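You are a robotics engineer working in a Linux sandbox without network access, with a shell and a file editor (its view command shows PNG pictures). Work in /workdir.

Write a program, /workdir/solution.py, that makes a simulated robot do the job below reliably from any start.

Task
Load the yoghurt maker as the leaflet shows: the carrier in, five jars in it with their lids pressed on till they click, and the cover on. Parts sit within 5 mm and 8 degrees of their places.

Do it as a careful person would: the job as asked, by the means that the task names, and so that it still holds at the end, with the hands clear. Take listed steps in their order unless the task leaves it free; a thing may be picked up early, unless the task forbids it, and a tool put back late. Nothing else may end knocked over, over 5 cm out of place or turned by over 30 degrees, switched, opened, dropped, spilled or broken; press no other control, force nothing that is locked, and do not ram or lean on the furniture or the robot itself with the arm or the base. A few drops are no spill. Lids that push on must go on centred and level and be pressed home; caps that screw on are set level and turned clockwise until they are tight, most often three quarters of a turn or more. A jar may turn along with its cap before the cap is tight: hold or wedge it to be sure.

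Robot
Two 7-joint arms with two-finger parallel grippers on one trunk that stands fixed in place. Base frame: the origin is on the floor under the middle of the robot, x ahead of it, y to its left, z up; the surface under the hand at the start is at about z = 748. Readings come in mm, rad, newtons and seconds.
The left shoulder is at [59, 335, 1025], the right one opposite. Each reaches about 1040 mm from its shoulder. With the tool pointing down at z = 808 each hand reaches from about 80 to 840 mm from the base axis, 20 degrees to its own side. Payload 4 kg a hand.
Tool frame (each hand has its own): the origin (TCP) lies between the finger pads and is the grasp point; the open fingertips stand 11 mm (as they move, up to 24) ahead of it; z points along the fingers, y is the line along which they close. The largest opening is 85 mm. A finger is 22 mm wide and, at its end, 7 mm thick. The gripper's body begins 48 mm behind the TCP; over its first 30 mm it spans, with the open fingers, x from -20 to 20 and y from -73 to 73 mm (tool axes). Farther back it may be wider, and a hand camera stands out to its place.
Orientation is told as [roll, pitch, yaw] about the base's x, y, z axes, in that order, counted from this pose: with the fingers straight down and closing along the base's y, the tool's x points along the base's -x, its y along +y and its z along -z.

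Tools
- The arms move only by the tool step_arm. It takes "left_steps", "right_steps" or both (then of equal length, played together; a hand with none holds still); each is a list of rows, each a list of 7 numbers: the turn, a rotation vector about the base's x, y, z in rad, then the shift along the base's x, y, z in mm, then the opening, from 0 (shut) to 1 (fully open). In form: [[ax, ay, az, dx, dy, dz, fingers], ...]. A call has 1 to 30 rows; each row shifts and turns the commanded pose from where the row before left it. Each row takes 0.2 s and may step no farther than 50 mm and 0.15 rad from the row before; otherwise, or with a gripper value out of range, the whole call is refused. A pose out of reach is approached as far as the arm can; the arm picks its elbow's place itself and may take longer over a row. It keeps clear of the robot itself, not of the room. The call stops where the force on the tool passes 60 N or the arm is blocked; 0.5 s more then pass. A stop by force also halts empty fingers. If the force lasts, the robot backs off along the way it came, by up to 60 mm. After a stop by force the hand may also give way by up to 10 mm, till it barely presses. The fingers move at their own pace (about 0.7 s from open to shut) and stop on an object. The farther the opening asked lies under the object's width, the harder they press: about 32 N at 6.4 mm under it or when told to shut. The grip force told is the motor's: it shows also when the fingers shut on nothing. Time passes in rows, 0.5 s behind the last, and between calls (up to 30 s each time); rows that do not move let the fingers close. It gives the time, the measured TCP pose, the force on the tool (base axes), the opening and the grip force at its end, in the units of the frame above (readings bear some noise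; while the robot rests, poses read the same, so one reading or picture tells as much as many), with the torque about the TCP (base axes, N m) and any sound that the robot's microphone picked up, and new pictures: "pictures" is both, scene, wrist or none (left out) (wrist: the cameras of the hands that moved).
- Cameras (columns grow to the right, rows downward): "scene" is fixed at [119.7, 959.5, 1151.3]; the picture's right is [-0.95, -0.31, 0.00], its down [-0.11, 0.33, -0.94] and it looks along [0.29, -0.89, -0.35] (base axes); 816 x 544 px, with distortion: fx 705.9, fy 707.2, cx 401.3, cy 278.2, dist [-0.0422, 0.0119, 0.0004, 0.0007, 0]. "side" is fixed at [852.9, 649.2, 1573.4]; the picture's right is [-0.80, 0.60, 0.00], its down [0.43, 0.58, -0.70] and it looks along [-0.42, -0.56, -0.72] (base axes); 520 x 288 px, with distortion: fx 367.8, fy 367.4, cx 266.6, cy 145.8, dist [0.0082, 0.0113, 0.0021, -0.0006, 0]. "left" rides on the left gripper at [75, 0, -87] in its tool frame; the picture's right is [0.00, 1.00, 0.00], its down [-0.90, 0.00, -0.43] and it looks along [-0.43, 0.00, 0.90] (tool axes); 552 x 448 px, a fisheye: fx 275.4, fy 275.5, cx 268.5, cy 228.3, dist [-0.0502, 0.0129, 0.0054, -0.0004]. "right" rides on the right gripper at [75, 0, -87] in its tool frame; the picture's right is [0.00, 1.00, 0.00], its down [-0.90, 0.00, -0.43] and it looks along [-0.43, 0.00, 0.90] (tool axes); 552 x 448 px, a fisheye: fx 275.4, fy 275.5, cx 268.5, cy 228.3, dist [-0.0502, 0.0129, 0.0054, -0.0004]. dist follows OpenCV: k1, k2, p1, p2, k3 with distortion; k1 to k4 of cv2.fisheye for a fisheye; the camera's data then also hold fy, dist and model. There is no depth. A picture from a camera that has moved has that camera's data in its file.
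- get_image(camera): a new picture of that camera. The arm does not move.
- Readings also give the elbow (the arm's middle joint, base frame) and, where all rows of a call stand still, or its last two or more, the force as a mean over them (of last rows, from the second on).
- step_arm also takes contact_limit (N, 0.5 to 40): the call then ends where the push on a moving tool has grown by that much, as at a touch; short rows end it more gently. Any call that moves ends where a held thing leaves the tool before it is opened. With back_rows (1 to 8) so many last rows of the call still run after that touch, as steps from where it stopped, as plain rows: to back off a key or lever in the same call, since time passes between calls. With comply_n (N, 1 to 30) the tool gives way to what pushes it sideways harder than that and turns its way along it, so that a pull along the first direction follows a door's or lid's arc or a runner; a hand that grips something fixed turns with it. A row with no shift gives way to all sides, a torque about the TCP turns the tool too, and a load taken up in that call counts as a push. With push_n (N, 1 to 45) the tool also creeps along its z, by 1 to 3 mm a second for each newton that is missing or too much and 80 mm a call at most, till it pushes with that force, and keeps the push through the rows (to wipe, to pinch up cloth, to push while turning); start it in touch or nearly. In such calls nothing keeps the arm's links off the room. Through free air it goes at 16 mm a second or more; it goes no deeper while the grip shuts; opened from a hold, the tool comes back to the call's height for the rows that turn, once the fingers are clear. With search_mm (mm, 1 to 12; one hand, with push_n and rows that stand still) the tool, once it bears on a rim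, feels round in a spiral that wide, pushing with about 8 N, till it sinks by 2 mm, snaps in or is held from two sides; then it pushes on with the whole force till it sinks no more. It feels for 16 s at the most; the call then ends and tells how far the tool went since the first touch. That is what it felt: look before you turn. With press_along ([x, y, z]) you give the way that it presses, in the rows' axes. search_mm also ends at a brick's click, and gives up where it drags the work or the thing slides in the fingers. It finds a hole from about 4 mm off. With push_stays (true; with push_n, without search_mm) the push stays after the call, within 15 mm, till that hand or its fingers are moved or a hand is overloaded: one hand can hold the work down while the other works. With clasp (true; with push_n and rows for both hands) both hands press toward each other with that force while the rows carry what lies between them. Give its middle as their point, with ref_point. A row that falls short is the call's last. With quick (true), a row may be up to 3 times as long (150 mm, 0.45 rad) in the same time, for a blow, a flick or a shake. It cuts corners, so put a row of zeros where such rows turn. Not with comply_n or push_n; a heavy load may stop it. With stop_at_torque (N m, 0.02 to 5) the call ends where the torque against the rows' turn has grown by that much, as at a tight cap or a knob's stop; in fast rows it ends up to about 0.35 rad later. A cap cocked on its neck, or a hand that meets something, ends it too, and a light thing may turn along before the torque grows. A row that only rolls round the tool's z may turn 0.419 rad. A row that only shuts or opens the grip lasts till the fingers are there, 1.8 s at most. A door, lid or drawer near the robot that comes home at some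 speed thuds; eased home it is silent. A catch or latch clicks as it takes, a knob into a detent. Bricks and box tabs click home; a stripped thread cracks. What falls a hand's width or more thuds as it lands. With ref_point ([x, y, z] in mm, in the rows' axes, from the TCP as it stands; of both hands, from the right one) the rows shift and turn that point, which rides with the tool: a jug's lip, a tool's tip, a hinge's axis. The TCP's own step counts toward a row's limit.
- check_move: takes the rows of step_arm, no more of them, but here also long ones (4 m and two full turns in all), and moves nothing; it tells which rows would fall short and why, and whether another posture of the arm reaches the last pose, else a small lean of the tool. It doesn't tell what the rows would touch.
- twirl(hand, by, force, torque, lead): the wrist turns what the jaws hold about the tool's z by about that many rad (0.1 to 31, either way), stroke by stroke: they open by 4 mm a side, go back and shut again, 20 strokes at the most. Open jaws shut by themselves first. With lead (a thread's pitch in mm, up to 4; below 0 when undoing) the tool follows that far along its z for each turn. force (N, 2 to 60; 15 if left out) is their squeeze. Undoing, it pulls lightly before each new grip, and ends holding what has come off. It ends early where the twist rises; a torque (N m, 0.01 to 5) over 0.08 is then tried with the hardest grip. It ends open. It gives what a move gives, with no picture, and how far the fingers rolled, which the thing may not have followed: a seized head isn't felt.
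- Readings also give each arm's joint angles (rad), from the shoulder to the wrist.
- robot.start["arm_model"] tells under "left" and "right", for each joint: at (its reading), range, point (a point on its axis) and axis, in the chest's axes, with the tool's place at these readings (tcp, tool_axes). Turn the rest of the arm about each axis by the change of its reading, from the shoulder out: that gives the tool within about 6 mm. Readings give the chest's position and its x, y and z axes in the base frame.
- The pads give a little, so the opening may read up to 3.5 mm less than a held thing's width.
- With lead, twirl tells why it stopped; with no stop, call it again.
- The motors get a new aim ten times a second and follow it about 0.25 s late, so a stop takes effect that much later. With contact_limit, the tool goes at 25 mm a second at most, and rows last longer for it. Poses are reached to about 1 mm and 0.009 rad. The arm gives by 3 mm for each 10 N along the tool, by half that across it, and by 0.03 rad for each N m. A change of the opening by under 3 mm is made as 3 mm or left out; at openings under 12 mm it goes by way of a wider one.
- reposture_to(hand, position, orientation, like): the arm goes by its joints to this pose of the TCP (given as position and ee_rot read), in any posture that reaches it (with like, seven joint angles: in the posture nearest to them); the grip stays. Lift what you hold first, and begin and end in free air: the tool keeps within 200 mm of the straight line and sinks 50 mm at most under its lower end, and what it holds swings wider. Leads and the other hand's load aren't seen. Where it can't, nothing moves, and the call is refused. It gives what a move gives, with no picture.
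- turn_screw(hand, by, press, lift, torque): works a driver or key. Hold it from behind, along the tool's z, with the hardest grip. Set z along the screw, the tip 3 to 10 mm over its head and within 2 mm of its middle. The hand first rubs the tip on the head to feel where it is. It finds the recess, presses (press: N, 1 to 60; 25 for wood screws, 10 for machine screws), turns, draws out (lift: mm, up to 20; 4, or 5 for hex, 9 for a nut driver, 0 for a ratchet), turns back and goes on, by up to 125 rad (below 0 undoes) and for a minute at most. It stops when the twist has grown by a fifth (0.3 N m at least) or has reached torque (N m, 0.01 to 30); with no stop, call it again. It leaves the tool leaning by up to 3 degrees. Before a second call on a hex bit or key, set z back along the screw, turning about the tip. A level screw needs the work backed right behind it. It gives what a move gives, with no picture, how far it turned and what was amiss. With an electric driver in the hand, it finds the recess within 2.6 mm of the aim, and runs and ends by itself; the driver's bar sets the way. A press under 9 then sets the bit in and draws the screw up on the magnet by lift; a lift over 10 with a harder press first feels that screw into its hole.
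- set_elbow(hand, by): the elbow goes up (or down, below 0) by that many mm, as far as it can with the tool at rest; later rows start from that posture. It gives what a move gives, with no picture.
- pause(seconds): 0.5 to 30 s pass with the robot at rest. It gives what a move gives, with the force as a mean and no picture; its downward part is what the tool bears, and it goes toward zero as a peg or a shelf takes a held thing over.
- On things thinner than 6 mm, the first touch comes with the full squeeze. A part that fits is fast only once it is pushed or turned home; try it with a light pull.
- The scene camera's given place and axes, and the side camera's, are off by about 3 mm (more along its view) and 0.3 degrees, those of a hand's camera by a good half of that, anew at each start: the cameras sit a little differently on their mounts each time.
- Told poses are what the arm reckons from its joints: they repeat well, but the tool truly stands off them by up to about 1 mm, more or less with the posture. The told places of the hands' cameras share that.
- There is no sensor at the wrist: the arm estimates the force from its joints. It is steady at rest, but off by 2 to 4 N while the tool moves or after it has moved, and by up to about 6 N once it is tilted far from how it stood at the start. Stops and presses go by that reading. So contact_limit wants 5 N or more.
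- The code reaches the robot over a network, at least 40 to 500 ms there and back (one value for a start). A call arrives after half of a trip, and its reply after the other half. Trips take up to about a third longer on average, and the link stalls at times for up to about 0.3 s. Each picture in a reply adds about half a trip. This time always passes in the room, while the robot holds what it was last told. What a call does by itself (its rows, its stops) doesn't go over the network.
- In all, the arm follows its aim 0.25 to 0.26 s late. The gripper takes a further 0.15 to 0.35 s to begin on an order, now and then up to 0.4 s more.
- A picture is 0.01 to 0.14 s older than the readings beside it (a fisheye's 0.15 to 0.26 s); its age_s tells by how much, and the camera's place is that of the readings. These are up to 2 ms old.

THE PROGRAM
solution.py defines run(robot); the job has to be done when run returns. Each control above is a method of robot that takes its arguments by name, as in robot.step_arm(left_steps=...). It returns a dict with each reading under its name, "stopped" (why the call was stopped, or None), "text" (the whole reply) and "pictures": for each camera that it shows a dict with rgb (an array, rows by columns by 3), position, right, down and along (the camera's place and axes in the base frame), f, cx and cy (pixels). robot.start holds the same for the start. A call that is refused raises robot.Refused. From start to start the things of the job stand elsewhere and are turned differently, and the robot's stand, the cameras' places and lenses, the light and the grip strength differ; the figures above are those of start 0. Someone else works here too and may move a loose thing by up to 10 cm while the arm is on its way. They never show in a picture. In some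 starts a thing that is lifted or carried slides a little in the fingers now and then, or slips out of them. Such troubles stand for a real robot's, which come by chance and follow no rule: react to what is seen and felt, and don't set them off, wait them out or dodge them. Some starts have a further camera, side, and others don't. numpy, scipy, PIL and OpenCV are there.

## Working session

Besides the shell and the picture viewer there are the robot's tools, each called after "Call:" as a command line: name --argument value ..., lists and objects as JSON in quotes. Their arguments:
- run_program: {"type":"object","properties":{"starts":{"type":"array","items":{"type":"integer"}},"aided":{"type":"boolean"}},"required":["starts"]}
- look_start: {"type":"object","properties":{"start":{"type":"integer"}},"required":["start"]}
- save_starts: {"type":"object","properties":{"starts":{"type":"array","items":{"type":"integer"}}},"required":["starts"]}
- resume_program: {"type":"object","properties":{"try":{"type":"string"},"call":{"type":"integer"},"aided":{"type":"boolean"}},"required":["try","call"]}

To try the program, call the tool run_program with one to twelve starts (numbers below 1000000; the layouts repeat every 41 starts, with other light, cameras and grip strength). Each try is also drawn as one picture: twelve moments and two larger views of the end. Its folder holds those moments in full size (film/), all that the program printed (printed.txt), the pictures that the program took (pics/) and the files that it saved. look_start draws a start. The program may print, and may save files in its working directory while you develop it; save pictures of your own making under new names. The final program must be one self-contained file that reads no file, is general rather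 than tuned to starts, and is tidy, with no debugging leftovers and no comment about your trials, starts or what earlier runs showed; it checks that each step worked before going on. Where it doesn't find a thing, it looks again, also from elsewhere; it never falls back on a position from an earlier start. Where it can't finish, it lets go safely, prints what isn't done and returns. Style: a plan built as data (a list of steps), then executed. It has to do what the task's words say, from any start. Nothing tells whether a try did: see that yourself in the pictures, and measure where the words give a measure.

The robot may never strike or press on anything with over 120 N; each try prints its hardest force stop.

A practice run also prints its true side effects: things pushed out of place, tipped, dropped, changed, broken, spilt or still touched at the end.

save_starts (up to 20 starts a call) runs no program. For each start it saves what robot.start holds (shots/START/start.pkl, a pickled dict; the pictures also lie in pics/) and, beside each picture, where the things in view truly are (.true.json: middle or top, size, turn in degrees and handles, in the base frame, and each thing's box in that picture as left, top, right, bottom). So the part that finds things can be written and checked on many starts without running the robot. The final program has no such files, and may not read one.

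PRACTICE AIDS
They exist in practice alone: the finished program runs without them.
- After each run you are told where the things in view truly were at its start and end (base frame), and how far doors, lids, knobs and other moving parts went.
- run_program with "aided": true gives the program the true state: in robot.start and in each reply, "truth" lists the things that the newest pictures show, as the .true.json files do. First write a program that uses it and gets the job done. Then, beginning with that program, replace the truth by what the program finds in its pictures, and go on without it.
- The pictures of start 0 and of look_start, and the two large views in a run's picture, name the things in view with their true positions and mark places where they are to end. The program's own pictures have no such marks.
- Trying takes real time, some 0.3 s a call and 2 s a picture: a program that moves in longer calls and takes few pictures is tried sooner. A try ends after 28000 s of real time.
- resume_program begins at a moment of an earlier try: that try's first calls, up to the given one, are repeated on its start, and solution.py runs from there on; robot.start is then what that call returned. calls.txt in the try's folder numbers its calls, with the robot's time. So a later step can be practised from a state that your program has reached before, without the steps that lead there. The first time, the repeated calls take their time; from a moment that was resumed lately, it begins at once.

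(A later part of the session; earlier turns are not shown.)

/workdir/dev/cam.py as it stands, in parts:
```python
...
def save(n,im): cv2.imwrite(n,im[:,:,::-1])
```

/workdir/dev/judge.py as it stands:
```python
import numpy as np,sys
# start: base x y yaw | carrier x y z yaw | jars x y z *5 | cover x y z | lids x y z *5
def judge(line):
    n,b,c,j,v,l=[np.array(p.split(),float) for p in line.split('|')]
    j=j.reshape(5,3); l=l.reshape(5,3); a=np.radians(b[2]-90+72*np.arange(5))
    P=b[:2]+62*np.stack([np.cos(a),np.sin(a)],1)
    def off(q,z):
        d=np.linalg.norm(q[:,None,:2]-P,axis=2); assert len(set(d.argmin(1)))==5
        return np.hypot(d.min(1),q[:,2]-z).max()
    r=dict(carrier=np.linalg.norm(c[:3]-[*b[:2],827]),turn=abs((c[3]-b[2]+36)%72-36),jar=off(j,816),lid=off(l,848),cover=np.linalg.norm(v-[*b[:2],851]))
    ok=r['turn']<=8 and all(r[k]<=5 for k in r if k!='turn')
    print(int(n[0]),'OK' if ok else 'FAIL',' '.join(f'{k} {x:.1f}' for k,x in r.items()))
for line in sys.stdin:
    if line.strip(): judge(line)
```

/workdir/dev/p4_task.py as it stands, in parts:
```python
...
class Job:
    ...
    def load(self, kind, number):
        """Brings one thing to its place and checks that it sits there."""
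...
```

```bash
cd /workdir && md5sum solution.py && cat > /tmp/j.txt <<'EOF'
4052|653 140 -90|654 140 827 -89|705 105 816 634 199 816 704 179 816 591 140 816 636 80 816|653 141 851|634 199 848 704 179 848 705 105 848 636 80 848 591 139 849
4053|591 89 -91|592 90 827 -91|570 32 816 642 124 816 528 91 816 573 151 816 641 53 816|590 89 851|573 151 848 641 53 848 570 32 848 642 124 848 528 91 848
4056|651 -5 -90|651 -5 827 -90|588 -3 816 631 -63 816 702 32 816 700 -40 816 632 53 816|650 -4 851|632 53 848 700 -40 848 588 -3 848 702 32 848 631 -63 848
4057|544 5 -90|545 5 827 -162|483 4 816 528 64 816 597 -32 816 596 41 816 528 -55 816|544 6 851|596 41 848 483 4 848 597 -32 848 528 64 848 528 -55 848
4058|613 3 179|614 3 827 -37|616 65 816 577 -47 816 556 24 816 675 20 816 649 -47 816|613 3 851|675 20 848 616 65 848 577 -47 848 556 24 848 649 -47 848
4019|639 98 -92|638 98 827 124|575 100 816 689 134 816 618 38 816 622 158 816 688 61 816|640 99 851|574 100 849 618 38 848 688 61 848 689 134 848 622 158 849
4023|597 -11 -90|598 -11 827 -91|646 -47 816 535 -10 816 580 49 816 648 24 816 579 -70 816|597 -11 851|579 -70 848 646 -47 848 648 24 848 580 49 848 535 -9 849
4027|740 90 -90|740 91 827 -90|678 92 816 789 54 816 721 152 816 722 32 816 790 127 816|740 91 851|789 54 848 722 32 848 790 127 848 721 152 848 678 92 848
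4031|599 92 -91|600 92 827 -91|650 56 816 538 92 816 582 151 816 580 32 816 650 129 816|599 92 851|580 32 848 650 56 848 650 129 848 538 92 848 582 151 848
4035|741 -98 -90|740 -98 827 -90|722 -38 816 678 -97 816 788 -134 816 721 -157 816 790 -62 816|741 -99 851|722 -38 848 790 -62 848 788 -134 848 721 -157 848 678 -97 848
4039|583 90 -90|584 90 827 54|634 54 816 566 29 816 523 88 816 635 128 816 565 149 816|584 90 851|634 54 848 566 29 848 565 149 848 635 128 849 523 88 848
2058|592 33 -91|593 32 827 -91|529 33 816 642 -5 816 573 -28 816 643 69 816 574 92 816|591 34 851|573 -28 848 643 69 848 529 33 848 574 92 848 642 -5 848
3053|745 137 -90|742 137 827 -90|679 138 816 724 197 816 791 101 816 723 79 816 791 173 816|744 137 851|791 101 848 679 138 848 724 197 848 791 173 848 723 79 848
EOF
python3 dev/judge.py < /tmp/j.txt; ls runs/029_start4054 runs/029_start4054/pics | head -120; cat runs/029_start4054/printed.txt
```

```text
d947cee08e9e349f9628aa86d994b77b  solution.py
4052 OK carrier 1.0 turn 1.0 jar 2.7 lid 2.7 cover 1.0
4053 OK carrier 1.4 turn 0.0 jar 2.7 lid 2.7 cover 1.0
4056 OK carrier 0.0 turn 0.0 jar 2.2 lid 2.2 cover 1.4
4057 OK carrier 1.0 turn 0.0 jar 3.3 lid 3.3 cover 1.0
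4058 OK carrier 1.0 turn 0.0 jar 2.9 lid 2.9 cover 0.0
4019 OK carrier 1.0 turn 0.0 jar 2.0 lid 3.2 cover 1.4
4023 OK carrier 1.0 turn 1.0 jar 2.4 lid 2.4 cover 0.0
4027 OK carrier 1.0 turn 0.0 jar 3.0 lid 3.0 cover 1.0
4031 OK carrier 1.0 turn 0.0 jar 2.0 lid 2.0 cover 0.0
4035 OK carrier 1.0 turn 0.0 jar 3.2 lid 3.2 cover 1.0
4039 OK carrier 1.0 turn 0.0 jar 3.0 lid 3.0 cover 1.0
2058 OK carrier 1.4 turn 0.0 jar 2.7 lid 2.7 cover 1.4
3053 OK carrier 3.0 turn 0.0 jar 4.2 lid 4.2 cover 1.0
runs/029_start4054:
calls.txt
film
film.png
pics
printed.txt
solution.py

runs/029_start4054/pics:
000_left.json
000_left.png
000_right.json
000_right.png
000_scene.json
000_scene.png
000_side.json
000_side.png
006_left.json
006_left.png
008_left.json
008_left.png
011_left.json
011_left.png
013_left.json
013_left.png
017_right.json
017_right.png
019_right.json
019_right.png
022_right.json
022_right.png
024_right.json
024_right.png
027_right.json
027_right.png
032_left.json
032_left.png
035_left.json
035_left.png
040_left.json
040_left.png
056_left.json
056_left.png
061_left.json
061_left.png
064_left.json
064_left.png
069_left.json
069_left.png
084_left.json
084_left.png
089_left.json
089_left.png
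092_left.json
092_left.png
096_left.json
096_left.png
112_left.json
112_left.png
117_right.json
117_right.png
119_right.json
119_right.png
124_right.json
124_right.png
139_right.json
139_right.png
143_left.json
143_left.png
146_left.json
146_left.png
148_left.json
148_left.png
150_left.json
150_left.png
155_left.json
155_left.png
159_left.json
159_left.png
168_left.json
168_left.png
170_left.json
170_left.png
172_left.json
172_left.png
175_left.json
175_left.png
178_right.json
178_right.png
180_right.json
180_right.png
182_right.json
182_right.png
184_right.json
184_right.png
188_left.json
188_left.png
190_left.json
190_left.png
192_left.json
192_left.png
194_left.json
194_left.png
196_left.json
196_left.png
200_right.json
200_right.png
202_right.json
202_right.png
204_right.json
204_right.png
206_right.json
206_right.png
208_right.json
208_right.png
212_left.json
212_left.png
214_left.json
214_left.png
216_left.json
jar 4 in: it slipped out of the fingers
jar 4 in: it slipped out of the fingers
jar 5 in: no jar is in sight
jar 5 in: no jar is in sight
jar 5 in: no jar is in sight
jar 5 in: no jar is in sight
jar 5 in: no jar is in sight
jar 5 in: no jar is in sight
Not done: jar 5 in; lid 1 pressed on; lid 2 pressed on; lid 3 pressed on; lid 4 pressed on; lid 5 pressed on; cover on
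```

View /workdir/runs/029_start4054/film.png

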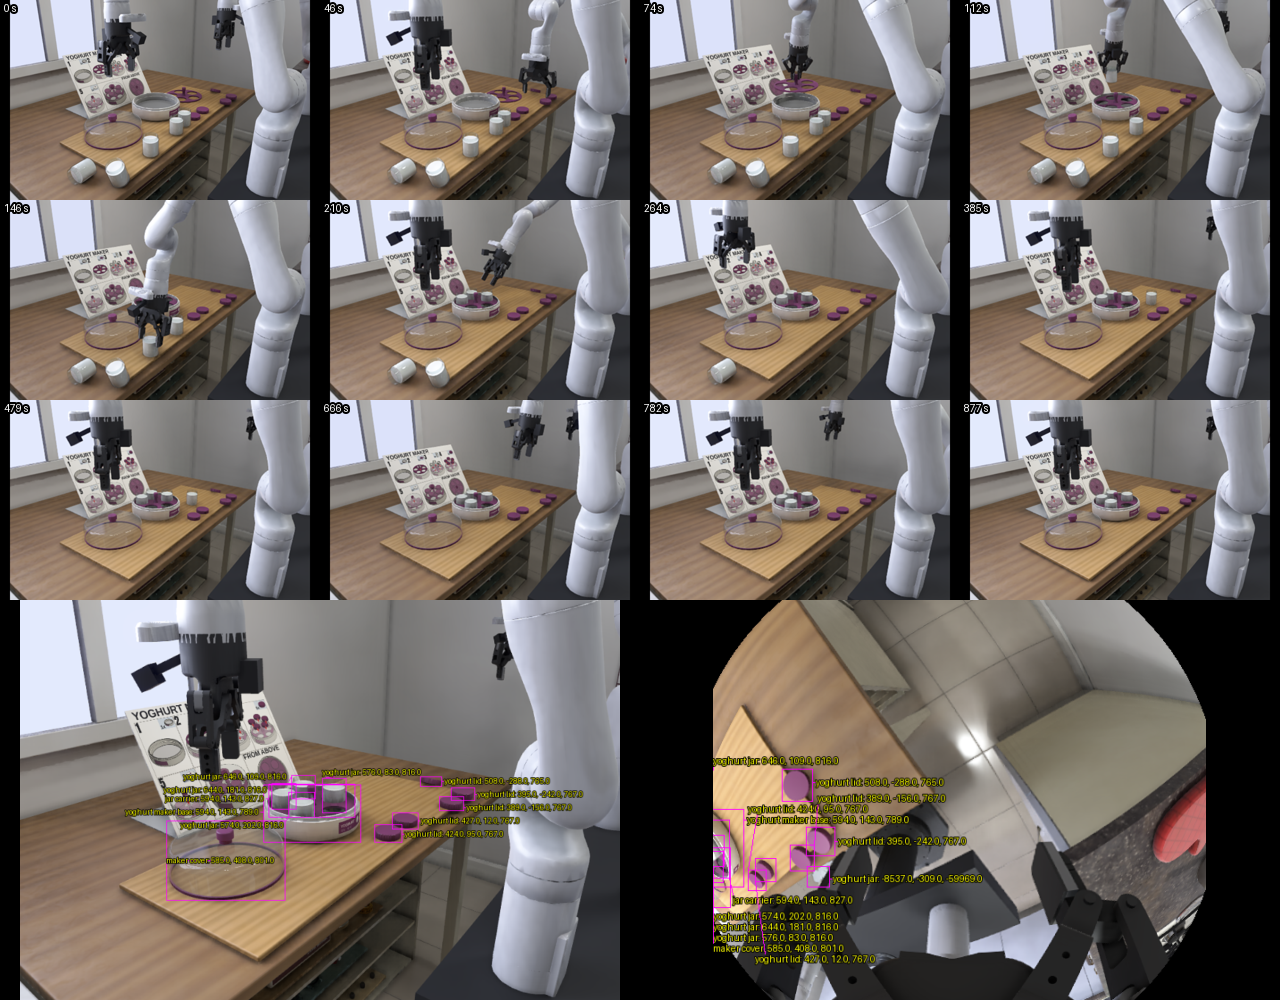

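```bash
cd /workdir && awk 'NR>=135 && NR<=180' runs/029_start4054/calls.txt | cut -c1-330; ls runs/029_start4054/film
```

```text
135 251.0 s step_arm
136 253.2 s reposture_to
137 254.9 s step_arm
138 256.9 s step_arm
139 257.0 s get_image
140 259.6 s step_arm
141 259.7 s get_image
142 261.5 s step_arm
143 261.6 s get_image
144 264.1 s step_arm
145 264.2 s get_image
146 266.7 s reposture_to
147 268.6 s step_arm
148 268.7 s get_image
149 271.3 s step_arm
150 271.4 s get_image
151 273.3 s step_arm
152 273.4 s get_image
153 276.0 s step_arm
154 276.0 s get_image
155 280.6 s reposture_to
156 283.2 s step_arm
157 283.2 s get_image
158 285.1 s step_arm
159 285.1 s get_image
160 287.8 s step_arm
161 287.8 s get_image
162 290.4 s step_arm
163 290.5 s get_image
164 294.3 s step_arm
165 294.3 s get_image
166 299.3 s reposture_to
167 302.0 s step_arm
168 302.0 s get_image
169 303.9 s step_arm
170 303.9 s get_image
171 306.6 s step_arm
172 306.6 s get_image
173 308.6 s step_arm
174 308.7 s get_image
175 312.5 s step_arm
176 312.5 s get_image
177 325.2 s reposture_to
178 327.0 s step_arm
179 327.0 s get_image
180 328.7 s step_arm
00_0s.png
01_46s.png
02_74s.png
03_112s.png
04_146s.png
05_210s.png
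06_264s.png
07_385s.png
08_479s.png
09_666s.png
10_782s.png
11_877s.png
```

```bash
cd /workdir && cat dev/p4_task.py
```

```text
# ---------------------------------------------------------------- choosing grips

LEANS = np.radians([10, 18, 26, 32, 38])
LEVELLING_LEANS = np.radians([-34, -22, -10, 10, 18, 26, 38, 50])  # to set a tilted thing level
RAISING_LEANS = np.radians([62, 70, -42, -48])                     # to stand a lying jar up
TURNING_LEANS = np.radians([90, -90])                              # to lay it another way round
LAYING_YAWS = np.radians([0, 70, -70])                             # where its mouth then points
EDGE_LEANS = np.radians([50, 58, -34])                             # to tip a lid on or off its edge
EDGE_YAWS = np.radians([90, -90, 120, -120, 60, -60, 180])         # where its hollow then points
LOOKING_LEANS = np.radians([0, 15, 30, 45])
HEADINGS = np.radians(np.arange(0, 360, 12))
AMPLE = 14.0                    # room beyond this counts for nothing
TAKE_SLACK, GIVE_SLACK = 16, 9  # how much wider than the thing the fingers open


@dataclass
class Transfer:
    """How an arm takes a thing, and how it gives it up."""
    arm: Arm
    thing: Thing
    goal: Thing
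    lean: float
    take: float
    give: float
    merit: float

    def taking(self):
        return grip_pose(self.thing, self.take, self.lean)

    def giving(self):
        return grip_pose(self.goal, self.give, self.lean)


def room(points, things, board):
    """How much room these points of a hand have; below 0 where they hit something."""
    floor = np.where(inside(board, points) > -4, BOARD, TABLE)
    if np.min(points[:, 2] - floor) < 1:
        return -1.0
    leaflet = np.min((points[:, 2] - TABLE) / 2 - behind(board, points))
    return min(clearance(points, things), leaflet + 5, AMPLE)


def best_transfer(arms, leans, thing, takes, goal, gives):
    """The best of the transfers that two tables of merit, by arm, lean and heading, allow."""
    takes, gives = takes[..., :, None], gives[..., None, :]
    merit = np.minimum(takes, gives)
    if thing.kind == "carrier":
        holes_match = np.abs(wrap(HEADINGS[:, None] - HEADINGS, HOLE_PITCH)) < 0.01
        merit = np.where(holes_match, merit, -np.inf)
    odd_lean = np.abs(leans - LEANS[1])[:, None, None]
    liking = merit + 10 * (merit > 1) + 0.1 * (takes + gives) - 5 * odd_lean
    arm, lean, take, give = best = np.unravel_index(liking.argmax(), liking.shape)
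    return Transfer(arms[arm], thing, goal, leans[lean], *HEADINGS[[take, give]], merit[best])


# ---------------------------------------------------------------- the job

COUNT = {"carrier": 1, "cover": 1, "jar": 5, "lid": 5}
RESTS_ON = {"carrier": "base", "jar": "carrier", "lid": "jar", "cover": "base"}
# Where the left hand looks from, in a first round and a second; the right one mirrors it.
STATIONS = [[(380, 450), (380, 130), (600, 130), (600, 450)],
            [(680, 290), (490, 290), (300, 600), (520, 620), (490, 0)]]
SIDES = np.radians([180, 135, 90, 45, 20, -20, -45, -90, -135, 0])  # of the base, to look at
# How far off its aim, along the hand's heading and across it, a thing is tried in its place.
NUDGES = np.array([(0, 0, 0), (3, 0, 0), (-3, 0, 0), (0, 2.5, 0), (0, -2.5, 0),
                   (6, 0, 0), (-6, 0, 0)])


class Job:
    """What is known of the things on the table, and the skills that load them."""

    def __init__(self, robot):
        self.arms = [Arm(robot, hand) for hand in HANDS]
        self.board = None
        self.loose = []         # things that are still to be loaded
        self.parts = {}         # the base and what is in it, by kind and number
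        self.order = None       # the carrier's holes, the farthest first
        self.oriented = False   # whether the base's label was seen where the base now stands
        self.taken = None       # the latest transfer
        self.failures = 0       # how often the present step has failed
        self.wary = False       # whether a lid may have fallen upside down

    @property
    def base(self):
        return self.parts["base", 0]

    def things(self):
        return self.loose + list(self.parts.values())

    def small_things(self):
        return [thing for thing in self.things() if not thing.wide]

    def missing(self, kind):
        return COUNT[kind] - sum(thing.kind == kind for thing in self.things())

    def keep_above(self):
        """Has the hands travel high enough for the things as they now stand."""
        for arm in self.arms:
            arm.altitude = max(TRAVEL, *(thing.top + 18 for thing in self.things()))

    def use(self, arm):
        """Gives this arm the table to itself."""
        for other in self.arms:
            if other is not arm:
                other.rest()
        return arm

    def rest(self):
        self.use(None)

    def in_machine(self, thing):
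        return apart(thing.middle, self.base.foot) < self.base.radius

    def awkward(self, thing):
        """Whether it is tilted, or stands so near the board's edge that it may be."""
        return thing.tilt > 0.01 or on_edge(thing, self.board)

    def under(self, kind, number):
        return self.parts[RESTS_ON[kind], number if kind == "lid" else 0]

    def goal(self, kind, number):
        """Where this thing belongs, going by what it is to rest on."""
        under = self.under(kind, number)
        place = under.holes()[self.order[number]] if kind == "jar" else under.foot
        return Thing(kind, at_height(place, self.base.foot[2] + SEAT[kind]), yaw=self.base.yaw)

    # ------------------------------------------------------------ looking

    def survey(self, thorough=False):
        """Finds the base and the loose things; looks from further places where some are missing."""
        self.rest()
        views = []
        for stations in STATIONS:
            for arm in self.arms:
                poses = [Pose(np.array([x, arm.side * y, 1040.0]), attitude(0, radians(8)))
                         for x, y in stations]
                views += self.use(arm).scan([pose for pose in poses if arm.ease(pose) > 0])
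            if self.take_stock(views) and not thorough:
                break
        if not self.parts:
            raise Surprise("the base is not in sight")
        fallen = [thing for kind in filter(self.missing, COUNT)
                  for thing in find_fallen(kind, views, self.board, self.things())]
        self.loose += fallen
        self.keep_above()
        for thing in fallen:
            with suppress(Surprise):
                self.examine(thing)
        if not self.oriented:
            self.orient()

    def take_stock(self, views):
        """Notes what these views show; tells whether that is all there should be."""
        self.board = find_board(views)
        self.loose = [thing for thing in self.loose if self.in_machine(thing) and thing.misses < 2]
        for base in find("base", 1, views, self.board, []):
            shift = base.foot - self.parts.setdefault(("base", 0), base).foot
            if np.linalg.norm(shift) > 6:
                self.oriented = False
                for thing in self.things():
                    thing.foot = thing.foot + shift
        if not self.parts:
            return False
        views = [view.without(self.small_things()) for view in views]
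        for kind in filter(self.missing, COUNT):
            self.loose += find(kind, self.missing(kind), views, self.board, self.things())
        return not any(map(self.missing, COUNT))

    def view_of(self, points, normals, eyes):
        """A list with the best view of this surface from one of the places, if there is any."""
        options = []
        for eye, arm, heading, lean in product(eyes, self.arms, HEADINGS[::2], LOOKING_LEANS):
            pose = arm.aloft(arm.pose_with_eye(eye, attitude(heading, lean)))
            if arm.ease(pose) > 2 and room(pose.world(hand_points(OPEN)), [], self.board) >= AMPLE:
                squarely = np.sum(unit(pose.world(arm.mount) - points) * normals, -1).clip(0, 0.5)
                shown = 2 * np.mean(squarely * arm.would_see(pose, points))
                handy = min(arm.ease(pose), 30) / 400 - arm.resting / 10
                options.append((shown + handy, arm, pose))
        if not options:
            return []
        _, arm, pose = max(options, key=lambda option: option[0])
        try:
            self.use(arm).set_gap(OPEN)
            arm.travel(pose)
        except Surprise:
            arm.rest()
            return []
        return [arm.look()]

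    def orient(self):
        """Looks at the base's wall from one side after another, till its label shows."""
        base, views, yaw = self.base, [], None
        jars = [thing for thing in self.loose if thing.kind == "jar"]
        for side in SIDES:
            outward = bearing(side + np.radians(np.arange(-40, 41, 8)))
            eyes = [base.at(200) + radius * bearing(side + aside)
                    for radius in (170, 215, 260) for aside in np.radians([0, 25, -25, 50, -50])]
            wall = base.at(30) + base.radius * outward
            views += [view.without(jars) for view in self.view_of(wall, outward, eyes)]
            yaw = label_yaw(base, views)
            if yaw is not None:
                break
        if yaw is None:
            raise Surprise("the base's label is not in sight")
        foot, by = base.foot, wrap(yaw - base.yaw)
        for thing in filter(self.in_machine, self.things()):
            thing.foot, thing.yaw = foot + turn(by * UP) @ (thing.foot - foot), thing.yaw + by
        if len(self.parts) == 1:
            self.order = np.argsort([-hole[0] for hole in base.holes()])
        self.oriented = True

    def confirm(self, thing, view, within):
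        """Puts the thing where the view shows it, which has to be near where it was expected."""
        top = thing.at(thing.shape.outline[2])[2]
        nearer = [other for other in self.small_things()
                  if other is not thing and other.top > top + 1]
        seen = fit(thing, [view.without(nearer)], LEVEL if thing.wide else SHIFTING)
        if seen.support < SEEN_AGAIN or np.linalg.norm(seen.foot - thing.foot) > within:
            thing.misses += 1
            raise Surprise(f"the {thing.kind} is not where it was")
        thing.foot = at_height(seen.foot, thing.foot[2])
        if thing.kind == "carrier":
            thing.yaw = seen.yaw
        return seen

    def examine(self, thing):
        """Learns from close views how a jar or lid stands, leans or lies, or that it is gone."""
        if thing.wide:
            return
        eyes = at_height(thing.middle, 990) + 110 * bearing(np.radians([90, 0, -90, 180]))
        around = circle(thing.middle, UP, 45, 12)
        views = [view for eye in eyes for view in self.view_of(around, UP, [eye])]
        seen = settled(tumbled(thing, views), views, self.board)
        if seen.support < SEEN:
            self.loose.remove(thing)
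            raise Surprise(f"the {thing.kind} is not where it was")
        thing.foot, thing.axis, thing.yaw = seen.foot, seen.axis, azimuth(seen.axis)

    # ------------------------------------------------------------ planning

    def holds(self, thing, leans, gone=None):
        """The merit of holding the thing where it is, by arm, lean and heading; good above 0."""
        near = [other for other in self.things()
                if other is not gone and 10 < apart(other.middle, thing.middle) < 400]
        hand = np.concatenate([hand_points(round(thing.shape.width + slack))
                               for slack in (0, TAKE_SLACK)])
        table = np.full((len(self.arms), len(leans), len(HEADINGS)), -np.inf)
        for (i, lean), (j, heading) in product(enumerate(leans), enumerate(HEADINGS)):
            pose = grip_pose(thing, heading, lean)
            poses = [pose, pose.shifted((TRAVEL + SAG - thing.bottom) * UP)]
            if self.in_machine(thing):      # there the camera has to get above it as well
                above = at_height(thing.foot - pose.axes @ CAMERA, TRAVEL + 15)
                poses.append(Pose(above, pose.axes))
            ease = np.array([min(map(arm.ease, poses)) for arm in self.arms])
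            if ease.max() > 0:
                free = room(pose.world(hand), near, self.board)
                table[:, i, j] = np.minimum(ease, free) + ease / 50
        if self.failures > 1:       # a new attempt is to favour other grips
            chance = np.random.default_rng(self.failures)
            table *= chance.uniform(0.5, 1, (len(self.arms), 1, len(HEADINGS)))
        return table

    def spots(self, thing):
        """Free places on the board for the thing, the nearest first."""
        grid = np.array(list(product(range(-120, 121, 40), range(-360, 361, 60), [0])))
        others = [other for other in self.things() if other is not thing]
        free = [Thing(thing.kind, place)
                for place in self.board.foot + grid @ turn(self.board.yaw * UP).T
                if inside(self.board, place) > thing.radius
                and all(apart(place, o.middle) > thing.radius + o.radius + 20 for o in others)]
        return sorted(free, key=lambda spot: apart(spot.foot, thing.middle))

    def laid_spots(self, thing, yaws):
        """Free places for the thing on its side, away from the board's edges."""
        return [laid(thing.kind, spot.foot, yaw) for spot in self.spots(thing) for yaw in yaws
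                if inside(self.board, spot.foot) > 70]

    def direct(self, thing, goal, gives, gone=None):
        """The best transfer of an upright thing straight to the goal, given the holds there."""
        return best_transfer(self.arms, LEANS, thing, self.holds(thing, LEANS, gone), goal, gives)

    def choose(self, goal):
        """The best way to bring a loose thing to the goal; it may first have to stand elsewhere."""
        gives = self.holds(goal, LEANS)
        for _ in range(5):
            waiting = [thing for thing in self.loose if thing.kind == goal.kind]
            waiting = [thing for thing in waiting if self.in_machine(thing)] or waiting
            if not waiting:
                raise Surprise(f"no {goal.kind} is in sight")
            transfers = [self.direct(thing, goal, gives)
                         for thing in waiting if not self.awkward(thing)]
            if any(transfer.merit > 2 for transfer in transfers):
                best = max(transfers, key=lambda transfer: transfer.merit)
                if not (goal.kind == "lid" and self.wary and self.upside_down(best)):
                    return best
                moved = self.turn_over(best.thing, goal, gives)
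            else:
                waiting.sort(key=lambda thing: thing.tilt)
                moved = any(self.make_way(thing, goal, gives) for thing in waiting)
            if not moved:
                break
        raise Surprise(f"there is no way to hold the {goal.kind}")

    def make_way(self, thing, goal, gives):
        """Moves the thing to a free place from which it can go on; tells whether it could."""
        def to_goal(spot):
            return self.direct(spot, goal, gives, thing).merit

        def to_stand(spot):
            return self.holds(spot, RAISING_LEANS, thing).max()

        if self.awkward(thing):
            self.examine(thing)
        spots, ways = self.spots(thing), []
        if not thing.lying:
            ways += [(LEVELLING_LEANS if thing.tilt > 0.1 else LEANS, spots, to_goal)]
        if thing.kind == "jar" and thing.tilt > radians(25):
            ways += [(RAISING_LEANS, spots, to_goal),
                     (TURNING_LEANS, self.laid_spots(thing, LAYING_YAWS), to_stand)]
        if thing.kind == "lid" and thing.tilt > radians(25):
            ways += [(EDGE_LEANS, spots, to_goal)]
        return any(self.shift(thing, *way) for way in ways)

    def turn_over(self, lid, goal, gives):
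        """Tips the lid onto its edge and on, or makes room for that; tells whether it could."""
        def to_edge(spot):
            return self.holds(spot, EDGE_LEANS, lid).max()

        def off_edge(spot):
            return to_edge(spot.end_for_end())

        if not self.shift(lid, EDGE_LEANS, self.laid_spots(lid, EDGE_YAWS), off_edge):
            return self.shift(lid, LEANS, self.spots(lid), to_edge)
        self.loose.append(self.loose.pop().end_for_end())
        return self.make_way(self.loose[-1], goal, gives)

    def shift(self, thing, leans, spots, onward):
        """Moves the thing to a spot with a good merit for going on; tells whether it could."""
        takes, options = self.holds(thing, leans), []
        for spot in spots if takes.max() > 0.5 else []:
            gives = self.holds(spot, leans, thing)
            transfer = best_transfer(self.arms, leans, thing, takes, spot, gives)
            merit = min(transfer.merit, onward(spot))
            options.append((merit, transfer))
            if merit > max(min(takes.max(), 9) - len(options) / 4, 0.5):
                break
        merit, transfer = max(options, key=lambda option: option[0], default=(0, None))
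        if merit > 0.5:
            self.rest()
            self.take(transfer)
            if not self.set_down(transfer.arm, transfer.giving(), transfer.goal):
                raise Surprise(f"something is in the way of the {thing.kind}")
        return merit > 0.5

    # ------------------------------------------------------------ handling

    def take(self, transfer):
        """Grips the thing and lifts it."""
        arm, thing, width = self.use(transfer.arm), transfer.thing, transfer.thing.shape.width
        across = transfer.taking().axes[:, 1]
        way = unit(UP - across[2] * across)
        way *= (arm.altitude - thing.bottom - thing.shape.tips + 4) / way[2]
        arm.set_gap(OPEN)
        arm.travel(transfer.taking().shifted(way))
        self.confirm(thing, arm.look(), 15)
        arm.set_gap(width + TAKE_SLACK)
        arm.move(transfer.taking().shifted(way))
        if arm.feel(transfer.taking().place - arm.pose.place, 10, 5) > 3:
            raise Surprise(f"something is in the way of the {thing.kind}")
        if not thing.lying:         # from so near, a lying jar shows little but its dark mouth
            self.confirm(thing, arm.look(), 7)
            arm.move(transfer.taking())
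        arm.set_gap(0)
        if abs(arm.gap - width) > 4:
            arm.set_gap(min(max(arm.gap, width) + TAKE_SLACK, OPEN))
            raise Surprise(f"the fingers did not get the {thing.kind}")
        self.loose.remove(thing)
        self.taken = transfer
        centring = (arm.pose.place - transfer.taking().place) @ across
        arm.load = replace(thing, foot=thing.foot + centring * across)
        arm.rise()

    def let_go(self, arm, thing):
        """Opens the fingers and leaves the held thing, which is now as given."""
        arm.load = None
        self.loose.append(thing)
        self.keep_above()
        arm.set_gap(thing.shape.width + GIVE_SLACK)
        if thing.lying:             # it may roll against a finger, which would spin it away
            arm.set_gap(thing.shape.width + TAKE_SLACK)
            arm.feel(24 * UP, 10, 4)
        arm.rise()

    def set_down(self, arm, pose, spot):
        """Puts the held thing on this place; tells whether it was free."""
        arm.travel(pose)
        free = arm.lower(spot.foot, 24)
        if free:
            foot = at_height(arm.load.foot, spot.foot[2])
            self.let_go(arm, replace(spot, foot=foot, yaw=arm.load.yaw))
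        return free

    def seat(self, transfer):
        """Lowers the held thing into its place, feeling round for it where it sits on a rim."""
        arm, goal, pose = transfer.arm, transfer.goal, transfer.giving()
        arm.travel(pose)
        aims = goal.foot + NUDGES @ turn(heading_of(pose.axes) * UP).T
        if not any(arm.lower(aim, RIM[goal.kind]) for aim in aims):
            raise Surprise(f"the {goal.kind} does not go into its place")

    def upside_down(self, transfer):
        """Whether the lid lies hollow side up, so that the shut fingers get into it."""
        arm, lid, pose = self.use(transfer.arm), transfer.thing, transfer.taking()
        arm.set_gap(OPEN)
        arm.travel(pose)
        self.confirm(lid, arm.look(), 15)
        short = arm.touch(at_height(lid.foot, lid.top - 9), pose.axes)
        arm.rise()
        return short < 4

    def press(self, arm, lid, axes):
        """Presses the lid with shut fingers; tells whether it clicked."""
        arm.touch(at_height(lid.foot, lid.top - 5), axes)
        inward = unit(at_height(arm.shoulder - lid.foot, 0))
        for force in (24, 30, 38):
            if "snap" not in arm.heard:
                arm.step([STILL] * 5, push_n=force, press_along=unit(inward / 4 - UP).tolist())
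        arm.rise()
        return "snap" in arm.heard

    def verify(self, placed, goal, view):
        """Checks that the thing sits at its goal; the carrier closely, as the jars go by it."""
        seen = self.confirm(placed, view, 12)
        off = apart(seen.foot, goal.foot) + HOLE_RING * abs(placed.yaw - goal.yaw)
        limit = 2.5 if goal.kind == "carrier" and self.failures < 3 else 4
        if off > limit or abs(seen.foot[2] - goal.foot[2]) > 4:
            raise Surprise(f"the {goal.kind} sits askew")

    def load(self, kind, number):
        """Brings one thing to its place and checks that it sits there."""
        self.wary |= kind == "lid" and self.failures > 0
        transfer = self.choose(self.goal(kind, number))
        arm, axes = transfer.arm, transfer.giving().axes
        self.rest()
        self.confirm(self.under(kind, number), arm.look_down(transfer.goal.foot, axes), 10)
        transfer.goal = goal = self.goal(kind, number)
        self.take(transfer)
        arm.heard = ""
        self.seat(transfer)
        placed = replace(goal)
        self.let_go(arm, placed)
        self.verify(placed, goal, arm.look_down(goal.foot, axes))
        if kind == "lid" and not self.press(arm, placed, axes):
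            raise Surprise("the lid does not click")
        self.loose.remove(placed)
        self.parts[kind, number] = placed

    def ways_back(self, transfer):
        """Poses and places to put the held thing down: where it came from, then free places."""
        yield transfer.taking(), transfer.thing
        for spot in self.spots(transfer.thing)[::3]:
            merits = self.holds(spot, [transfer.lean])[self.arms.index(transfer.arm), 0]
            if merits.max() > 2:
                yield grip_pose(spot, HEADINGS[merits.argmax()], transfer.lean), spot

    def free_hands(self):
        """Puts down what a hand holds, and takes the hands away."""
        if self.taken and self.taken.arm.load:
            if not any(self.set_down(self.taken.arm, *way) for way in self.ways_back(self.taken)):
                raise Surprise(f"there is no place to put the {self.taken.thing.kind} down")
        self.rest()

    def recover(self):
        """Gets ready for a new attempt at a step."""
        self.free_hands()
        self.survey(thorough=self.failures > 2)


# ---------------------------------------------------------------- the plan

PLAN = [
    ("find the things", Job.survey, ()),
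    ("carrier in", Job.load, ("carrier", 0)),
    *[(f"jar {number + 1} in", Job.load, ("jar", number)) for number in range(5)],
    *[(f"lid {number + 1} pressed on", Job.load, ("lid", number)) for number in range(5)],
    ("cover on", Job.load, ("cover", 0)),
]
LAST_STEP = ("hands clear", Job.free_hands, ())     # taken even where the plan breaks off
ATTEMPTS = 6


def perform(robot, job, name, action, arguments):
    """Attempts a step till it works; tells whether it did."""
    job.failures = 0
    while job.failures < ATTEMPTS:
        try:
            if job.failures:
                job.recover()
            action(job, *arguments)
            return True
        except (Surprise, robot.Refused) as why:
            print(f"{name}: {why}")
            job.failures += 1
    return False


def run(robot):
    job, undone = Job(robot), list(PLAN)
    while undone and perform(robot, job, *undone[0]):
        del undone[0]
    if not perform(robot, job, *LAST_STEP):
        undone.append(LAST_STEP)
    if undone:
        print("Not done:", "; ".join(name for name, *_ in undone))
```

```bash
cd /workdir && awk 'NR>=112 && NR<=140' runs/029_start4054/calls.txt | cut -c1-330; ls runs/029_start4054/pics | awk -F_ '$1>=112 && $1<=150' | grep png; cat dev/p3_motion.py
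```

```text
112 210.5 s step_arm
113 210.6 s get_image
114 213.0 s step_arm
115 217.3 s reposture_to
116 218.9 s step_arm
117 219.0 s get_image
118 221.4 s step_arm
119 221.4 s get_image
120 223.7 s step_arm
121 223.8 s get_image
122 228.2 s step_arm
123 228.3 s get_image
124 231.2 s step_arm
125 236.2 s reposture_to
126 238.2 s step_arm
127 238.2 s get_image
128 239.5 s step_arm
129 240.4 s step_arm
130 244.8 s step_arm
131 244.9 s get_image
132 245.9 s step_arm
133 247.9 s step_arm
134 249.8 s step_arm
135 251.0 s step_arm
136 253.2 s reposture_to
137 254.9 s step_arm
138 256.9 s step_arm
139 257.0 s get_image
140 259.6 s step_arm
112_left.png
117_right.png
119_right.png
124_right.png
139_right.png
143_left.png
146_left.png
148_left.png
150_left.png


# ---------------------------------------------------------------- the arms

class Surprise(Exception):
    """Something is not as a step expects it."""


TRAVEL = 876.0                  # between places a hand stays above this height at least
SAG = 9.0                       # and its load this much higher, as it may slide down
WRIST = np.array([0.0, 0.0, -309.5])    # in the tool's frame
REACH = (300, 700)              # least and greatest distance of the wrist from the shoulder
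REST_PLACE, REST_HEADING = (400, 560, 1040), 0.58                 # of the left hand
REST_JOINTS = [-0.58, 0.3, 0.0, 1.6, 0.0, 1.1, 0.0]
TOLD_AXES = np.diag([-1.0, 1.0, -1.0])                            # at a told orientation of zero
STILL = np.zeros(6)


def rows_between(start, end, pace):
    """Turns and shifts from one pose to the other; the camera never swings round behind."""
    headings = heading_of(start.axes), heading_of(end.axes)
    first, last = (turn(-heading * UP) @ pose.axes for heading, pose in zip(headings, (start, end)))
    tip, swing = Rotation.from_matrix(last @ first.T).as_rotvec(), headings[1] - headings[0]
    shift = end.place - start.place
    count = int(max(np.linalg.norm(shift) / pace, (abs(swing) + np.linalg.norm(tip)) / 0.14)) + 1
    axes = Rotation.from_matrix([
        turn((headings[0] + share * swing) * UP) @ turn(share * tip) @ first
        for share in np.linspace(0, 1, count + 1)])
    return [np.append(spin, shift / count) for spin in (axes[1:] * axes[:-1].inv()).as_rotvec()]


class Arm:
    """One arm with its hand, its camera and the thing that it holds."""

    def __init__(self, robot, hand):
        self.robot, self.hand, self.side = robot, hand, 1 if hand == "left" else -1
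        start = robot.start
        chest = Pose(np.array(start["chest position"]), np.transpose(start["chest axes"]))
        self.shoulder = chest.world(start["arm_model"][hand]["point"][1])
        self.mount, self.opening, self.altitude = CAMERA, OPEN, TRAVEL
        self.pose = self.gap = self.load = self.open_view = None
        self.heard, self.resting = "", False
        self.note(start)

    def note(self, reply):
        """Takes over the readings of a reply."""
        axes = Rotation.from_euler("xyz", reply[self.hand + "_ee_rot"]).as_matrix() @ TOLD_AXES
        pose = Pose(np.array(reply[self.hand + "_position"]), axes)
        if self.load:
            self.load = carried(self.load, self.pose, pose)
        self.pose, self.gap = pose, reply[self.hand + "_finger_gap"]
        self.heard += str(reply.get("heard", ""))
        if self.load and self.gap < self.load.shape.width - 8:
            self.load = None
            raise Surprise("it slipped out of the fingers")

    def step(self, moves, **options):
        """Plays these turns and shifts; tells whether they ran to their end."""
        self.resting = False
        for first in range(0, len(moves), 30):
            rows = [[*map(float, move), self.opening / OPEN] for move in moves[first:first + 30]]
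            reply = self.robot.step_arm(**{self.hand + "_steps": rows}, **options)
            self.note(reply)
            if reply["stopped"]:
                return False
        return True

    def set_gap(self, opening):
        if opening != self.opening:
            self.opening = opening
            self.step([STILL])

    def move(self, pose):
        """Goes straight to the pose, through free air."""
        for _ in range(3):
            if not self.step(rows_between(self.pose, pose, 30 if self.load else 45) + [STILL]):
                raise Surprise("the arm was stopped on its way")
            askew = Rotation.from_matrix(self.pose.axes @ pose.axes.T).magnitude()
            if np.linalg.norm(self.pose.place - pose.place) < 2.5 and askew < 0.02:
                return
        raise Surprise("the arm does not get there")

    def feel(self, shift, force, pace):
        """Goes slowly by this shift or till it touches something; gives the way that is left."""
        target = self.pose.shifted(shift)
        for _ in range(4):
            before = self.pose.place
            free = self.step(rows_between(self.pose, target, pace), contact_limit=force)
            if free or np.linalg.norm(self.pose.place - before) < 2:
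                break
        return np.linalg.norm(target.place - self.pose.place)

    def touch(self, point, axes):
        """Lowers the shut fingers to the point or till they touch; gives the way that is left."""
        edge = np.array([-11, 0, fingertip(0)])
        self.set_gap(0)
        self.travel(Pose(point + 5 * UP - axes @ edge, axes))
        return self.feel(point - self.pose.world(edge), 7, 2)

    def lower(self, foot, rim):
        """Lowers the load onto this place; tells whether it is borne there, not a rim higher."""
        self.feel(foot + (rim + 16) * UP - self.load.foot, 10, 5)
        self.move(self.pose.shifted(at_height(foot - self.load.foot, 0)))
        self.feel((foot[2] - 10 - self.load.foot[2]) * UP, 7, 2)
        short = self.load.foot[2] - foot[2]
        if short > -7 and (short < rim / 2 or short - self.slide() < rim / 2):
            return True
        self.move(self.pose.shifted(8 * UP))
        return False

    def aloft(self, pose):
        """The pose, raised as far as hand and load need to pass over everything."""
        lift = self.altitude - pose.world(hand_points(round(self.gap)))[:, 2].min()
        if self.load:
            lift = max(lift, self.altitude + SAG - carried(self.load, self.pose, pose).bottom)
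        return pose.shifted(max(lift, 0) * UP)

    def rise(self):
        """Goes straight up, where the hand or its load is too low to travel."""
        if self.aloft(self.pose).place[2] > self.pose.place[2] + 4:
            self.move(self.aloft(self.pose))

    def travel(self, pose):
        """Goes over the things to the pose, or to above it where it is low."""
        self.rise()
        self.move(self.aloft(pose))

    def rest(self):
        """Takes the hand out of the other's way, and the arm into its usual posture."""
        if self.resting:
            return
        home = Pose(np.multiply(REST_PLACE, [1.0, self.side, 1.0]),
                    attitude(self.side * REST_HEADING, 0))
        told = Rotation.from_matrix(home.axes @ TOLD_AXES).as_euler("xyz")
        self.rise()
        if self.pose.place[2] < home.place[2] - 50:
            halfway = at_height((self.pose.place + home.place) / 2, home.place[2])
            self.step(rows_between(self.pose, Pose(halfway, self.pose.axes), 45))
        for _ in range(2):
            try:
                self.note(self.robot.reposture_to(hand=self.hand, position=home.place.tolist(),
                                                  orientation=told.tolist(), like=REST_JOINTS))
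                break
            except self.robot.Refused:
                self.step(rows_between(self.pose, home, 45))
        self.resting = np.linalg.norm(self.pose.place - home.place) < 30

    def ease(self, pose):
        """How comfortably the arm reaches the pose: above 0 where it does."""
        wrist = pose.world(WRIST) - self.shoulder
        stretch, twist = np.linalg.norm(wrist), abs(heading_of(pose.axes) - azimuth(wrist))
        from_trunk = pose.place[0] - max(220, 120 - self.side * pose.place[1])
        return min(stretch - REACH[0], REACH[1] - stretch, from_trunk, 50 * (2.2 - twist)) / 3

    def picture(self):
        return self.robot.get_image(camera=self.hand)["pictures"][self.hand]

    def look(self):
        return View(self.picture(), self.pose, self.gap, self.mount)

    def pose_with_eye(self, eye, axes):
        return Pose(eye - axes @ self.mount, axes)

    def look_down(self, point, axes):
        """A view from right above the point, with open fingers."""
        self.rise()
        self.set_gap(OPEN)
        self.travel(self.pose_with_eye(point, axes))
        return self.look()

    def scan(self, poses):
        """Views from these poses, which also tell how the camera sits on the hand."""
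        self.set_gap(OPEN)
        shots = []
        for pose in poses:
            self.travel(pose)
            shots.append((self.picture(), self.pose))
        self.mount = camera_mount([picture for picture, _ in shots], self.pose)
        self.open_view = View(*shots[-1], OPEN, self.mount)
        return [View(picture, pose, OPEN, self.mount) for picture, pose in shots]

    def would_see(self, pose, points):
        """Which of these points the camera would see from the pose, past the open fingers."""
        return self.open_view.shows(self.open_view.tool.world(pose.local(points)))

    def slide(self):
        """How far the camera shows the load to have slid down between the fingers."""
        view = self.look()
        lower = [replace(self.load, foot=self.load.foot - by * UP) for by in (0, 7, 14, 21)]
        seen = best_of(fit(thing, [view], SINKING, (4, 3, 2)) for thing in lower)
        return self.load.foot[2] - seen.foot[2]
```

```bash
cd /workdir && head -5 runs/029_start4054/calls.txt; python3 - <<'EOF'
from PIL import Image, ImageDraw
import glob, json
fs=[f for f in sorted(glob.glob('runs/029_start4054/pics/*.png')) if 96<=int(f.split('/')[-1].split('_')[0])<=175]
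print(len(fs))
W=Image.new('RGB',(4*414,4*336))
for i,f in enumerate(fs[:16]):
    im=Image.open(f).convert('RGB').resize((414,336)); d=ImageDraw.Draw(im); d.text((4,4),f.split('/')[-1],fill='yellow')
    W.paste(im,((i%4)*414,(i//4)*336))
    j=json.load(open(f[:-4]+'.json')); print(f.split('/')[-1], [round(x) for x in j['position']])
W.save('/tmp/m4054.png')
EOF
```

```text
1 8.4 s reposture_to
2 16.0 s reposture_to
3 18.0 s step_arm
4 18.1 s get_image
5 20.6 s step_arm
16
096_left.png [398, 480, 920]
112_left.png [640, 182, 988]
117_right.png [575, 84, 1005]
119_right.png [402, 264, 1017]
124_right.png [400, 263, 935]
139_right.png [574, 83, 1004]
143_left.png [377, 690, 992]
146_left.png [487, 581, 992]
148_left.png [377, 472, 992]
150_left.png [265, 579, 992]
155_left.png [377, 664, 998]
159_left.png [389, 661, 902]
168_left.png [440, 450, 1138]
170_left.png [441, 129, 1138]
172_left.png [662, 130, 1137]
175_left.png [660, 450, 1138]
```

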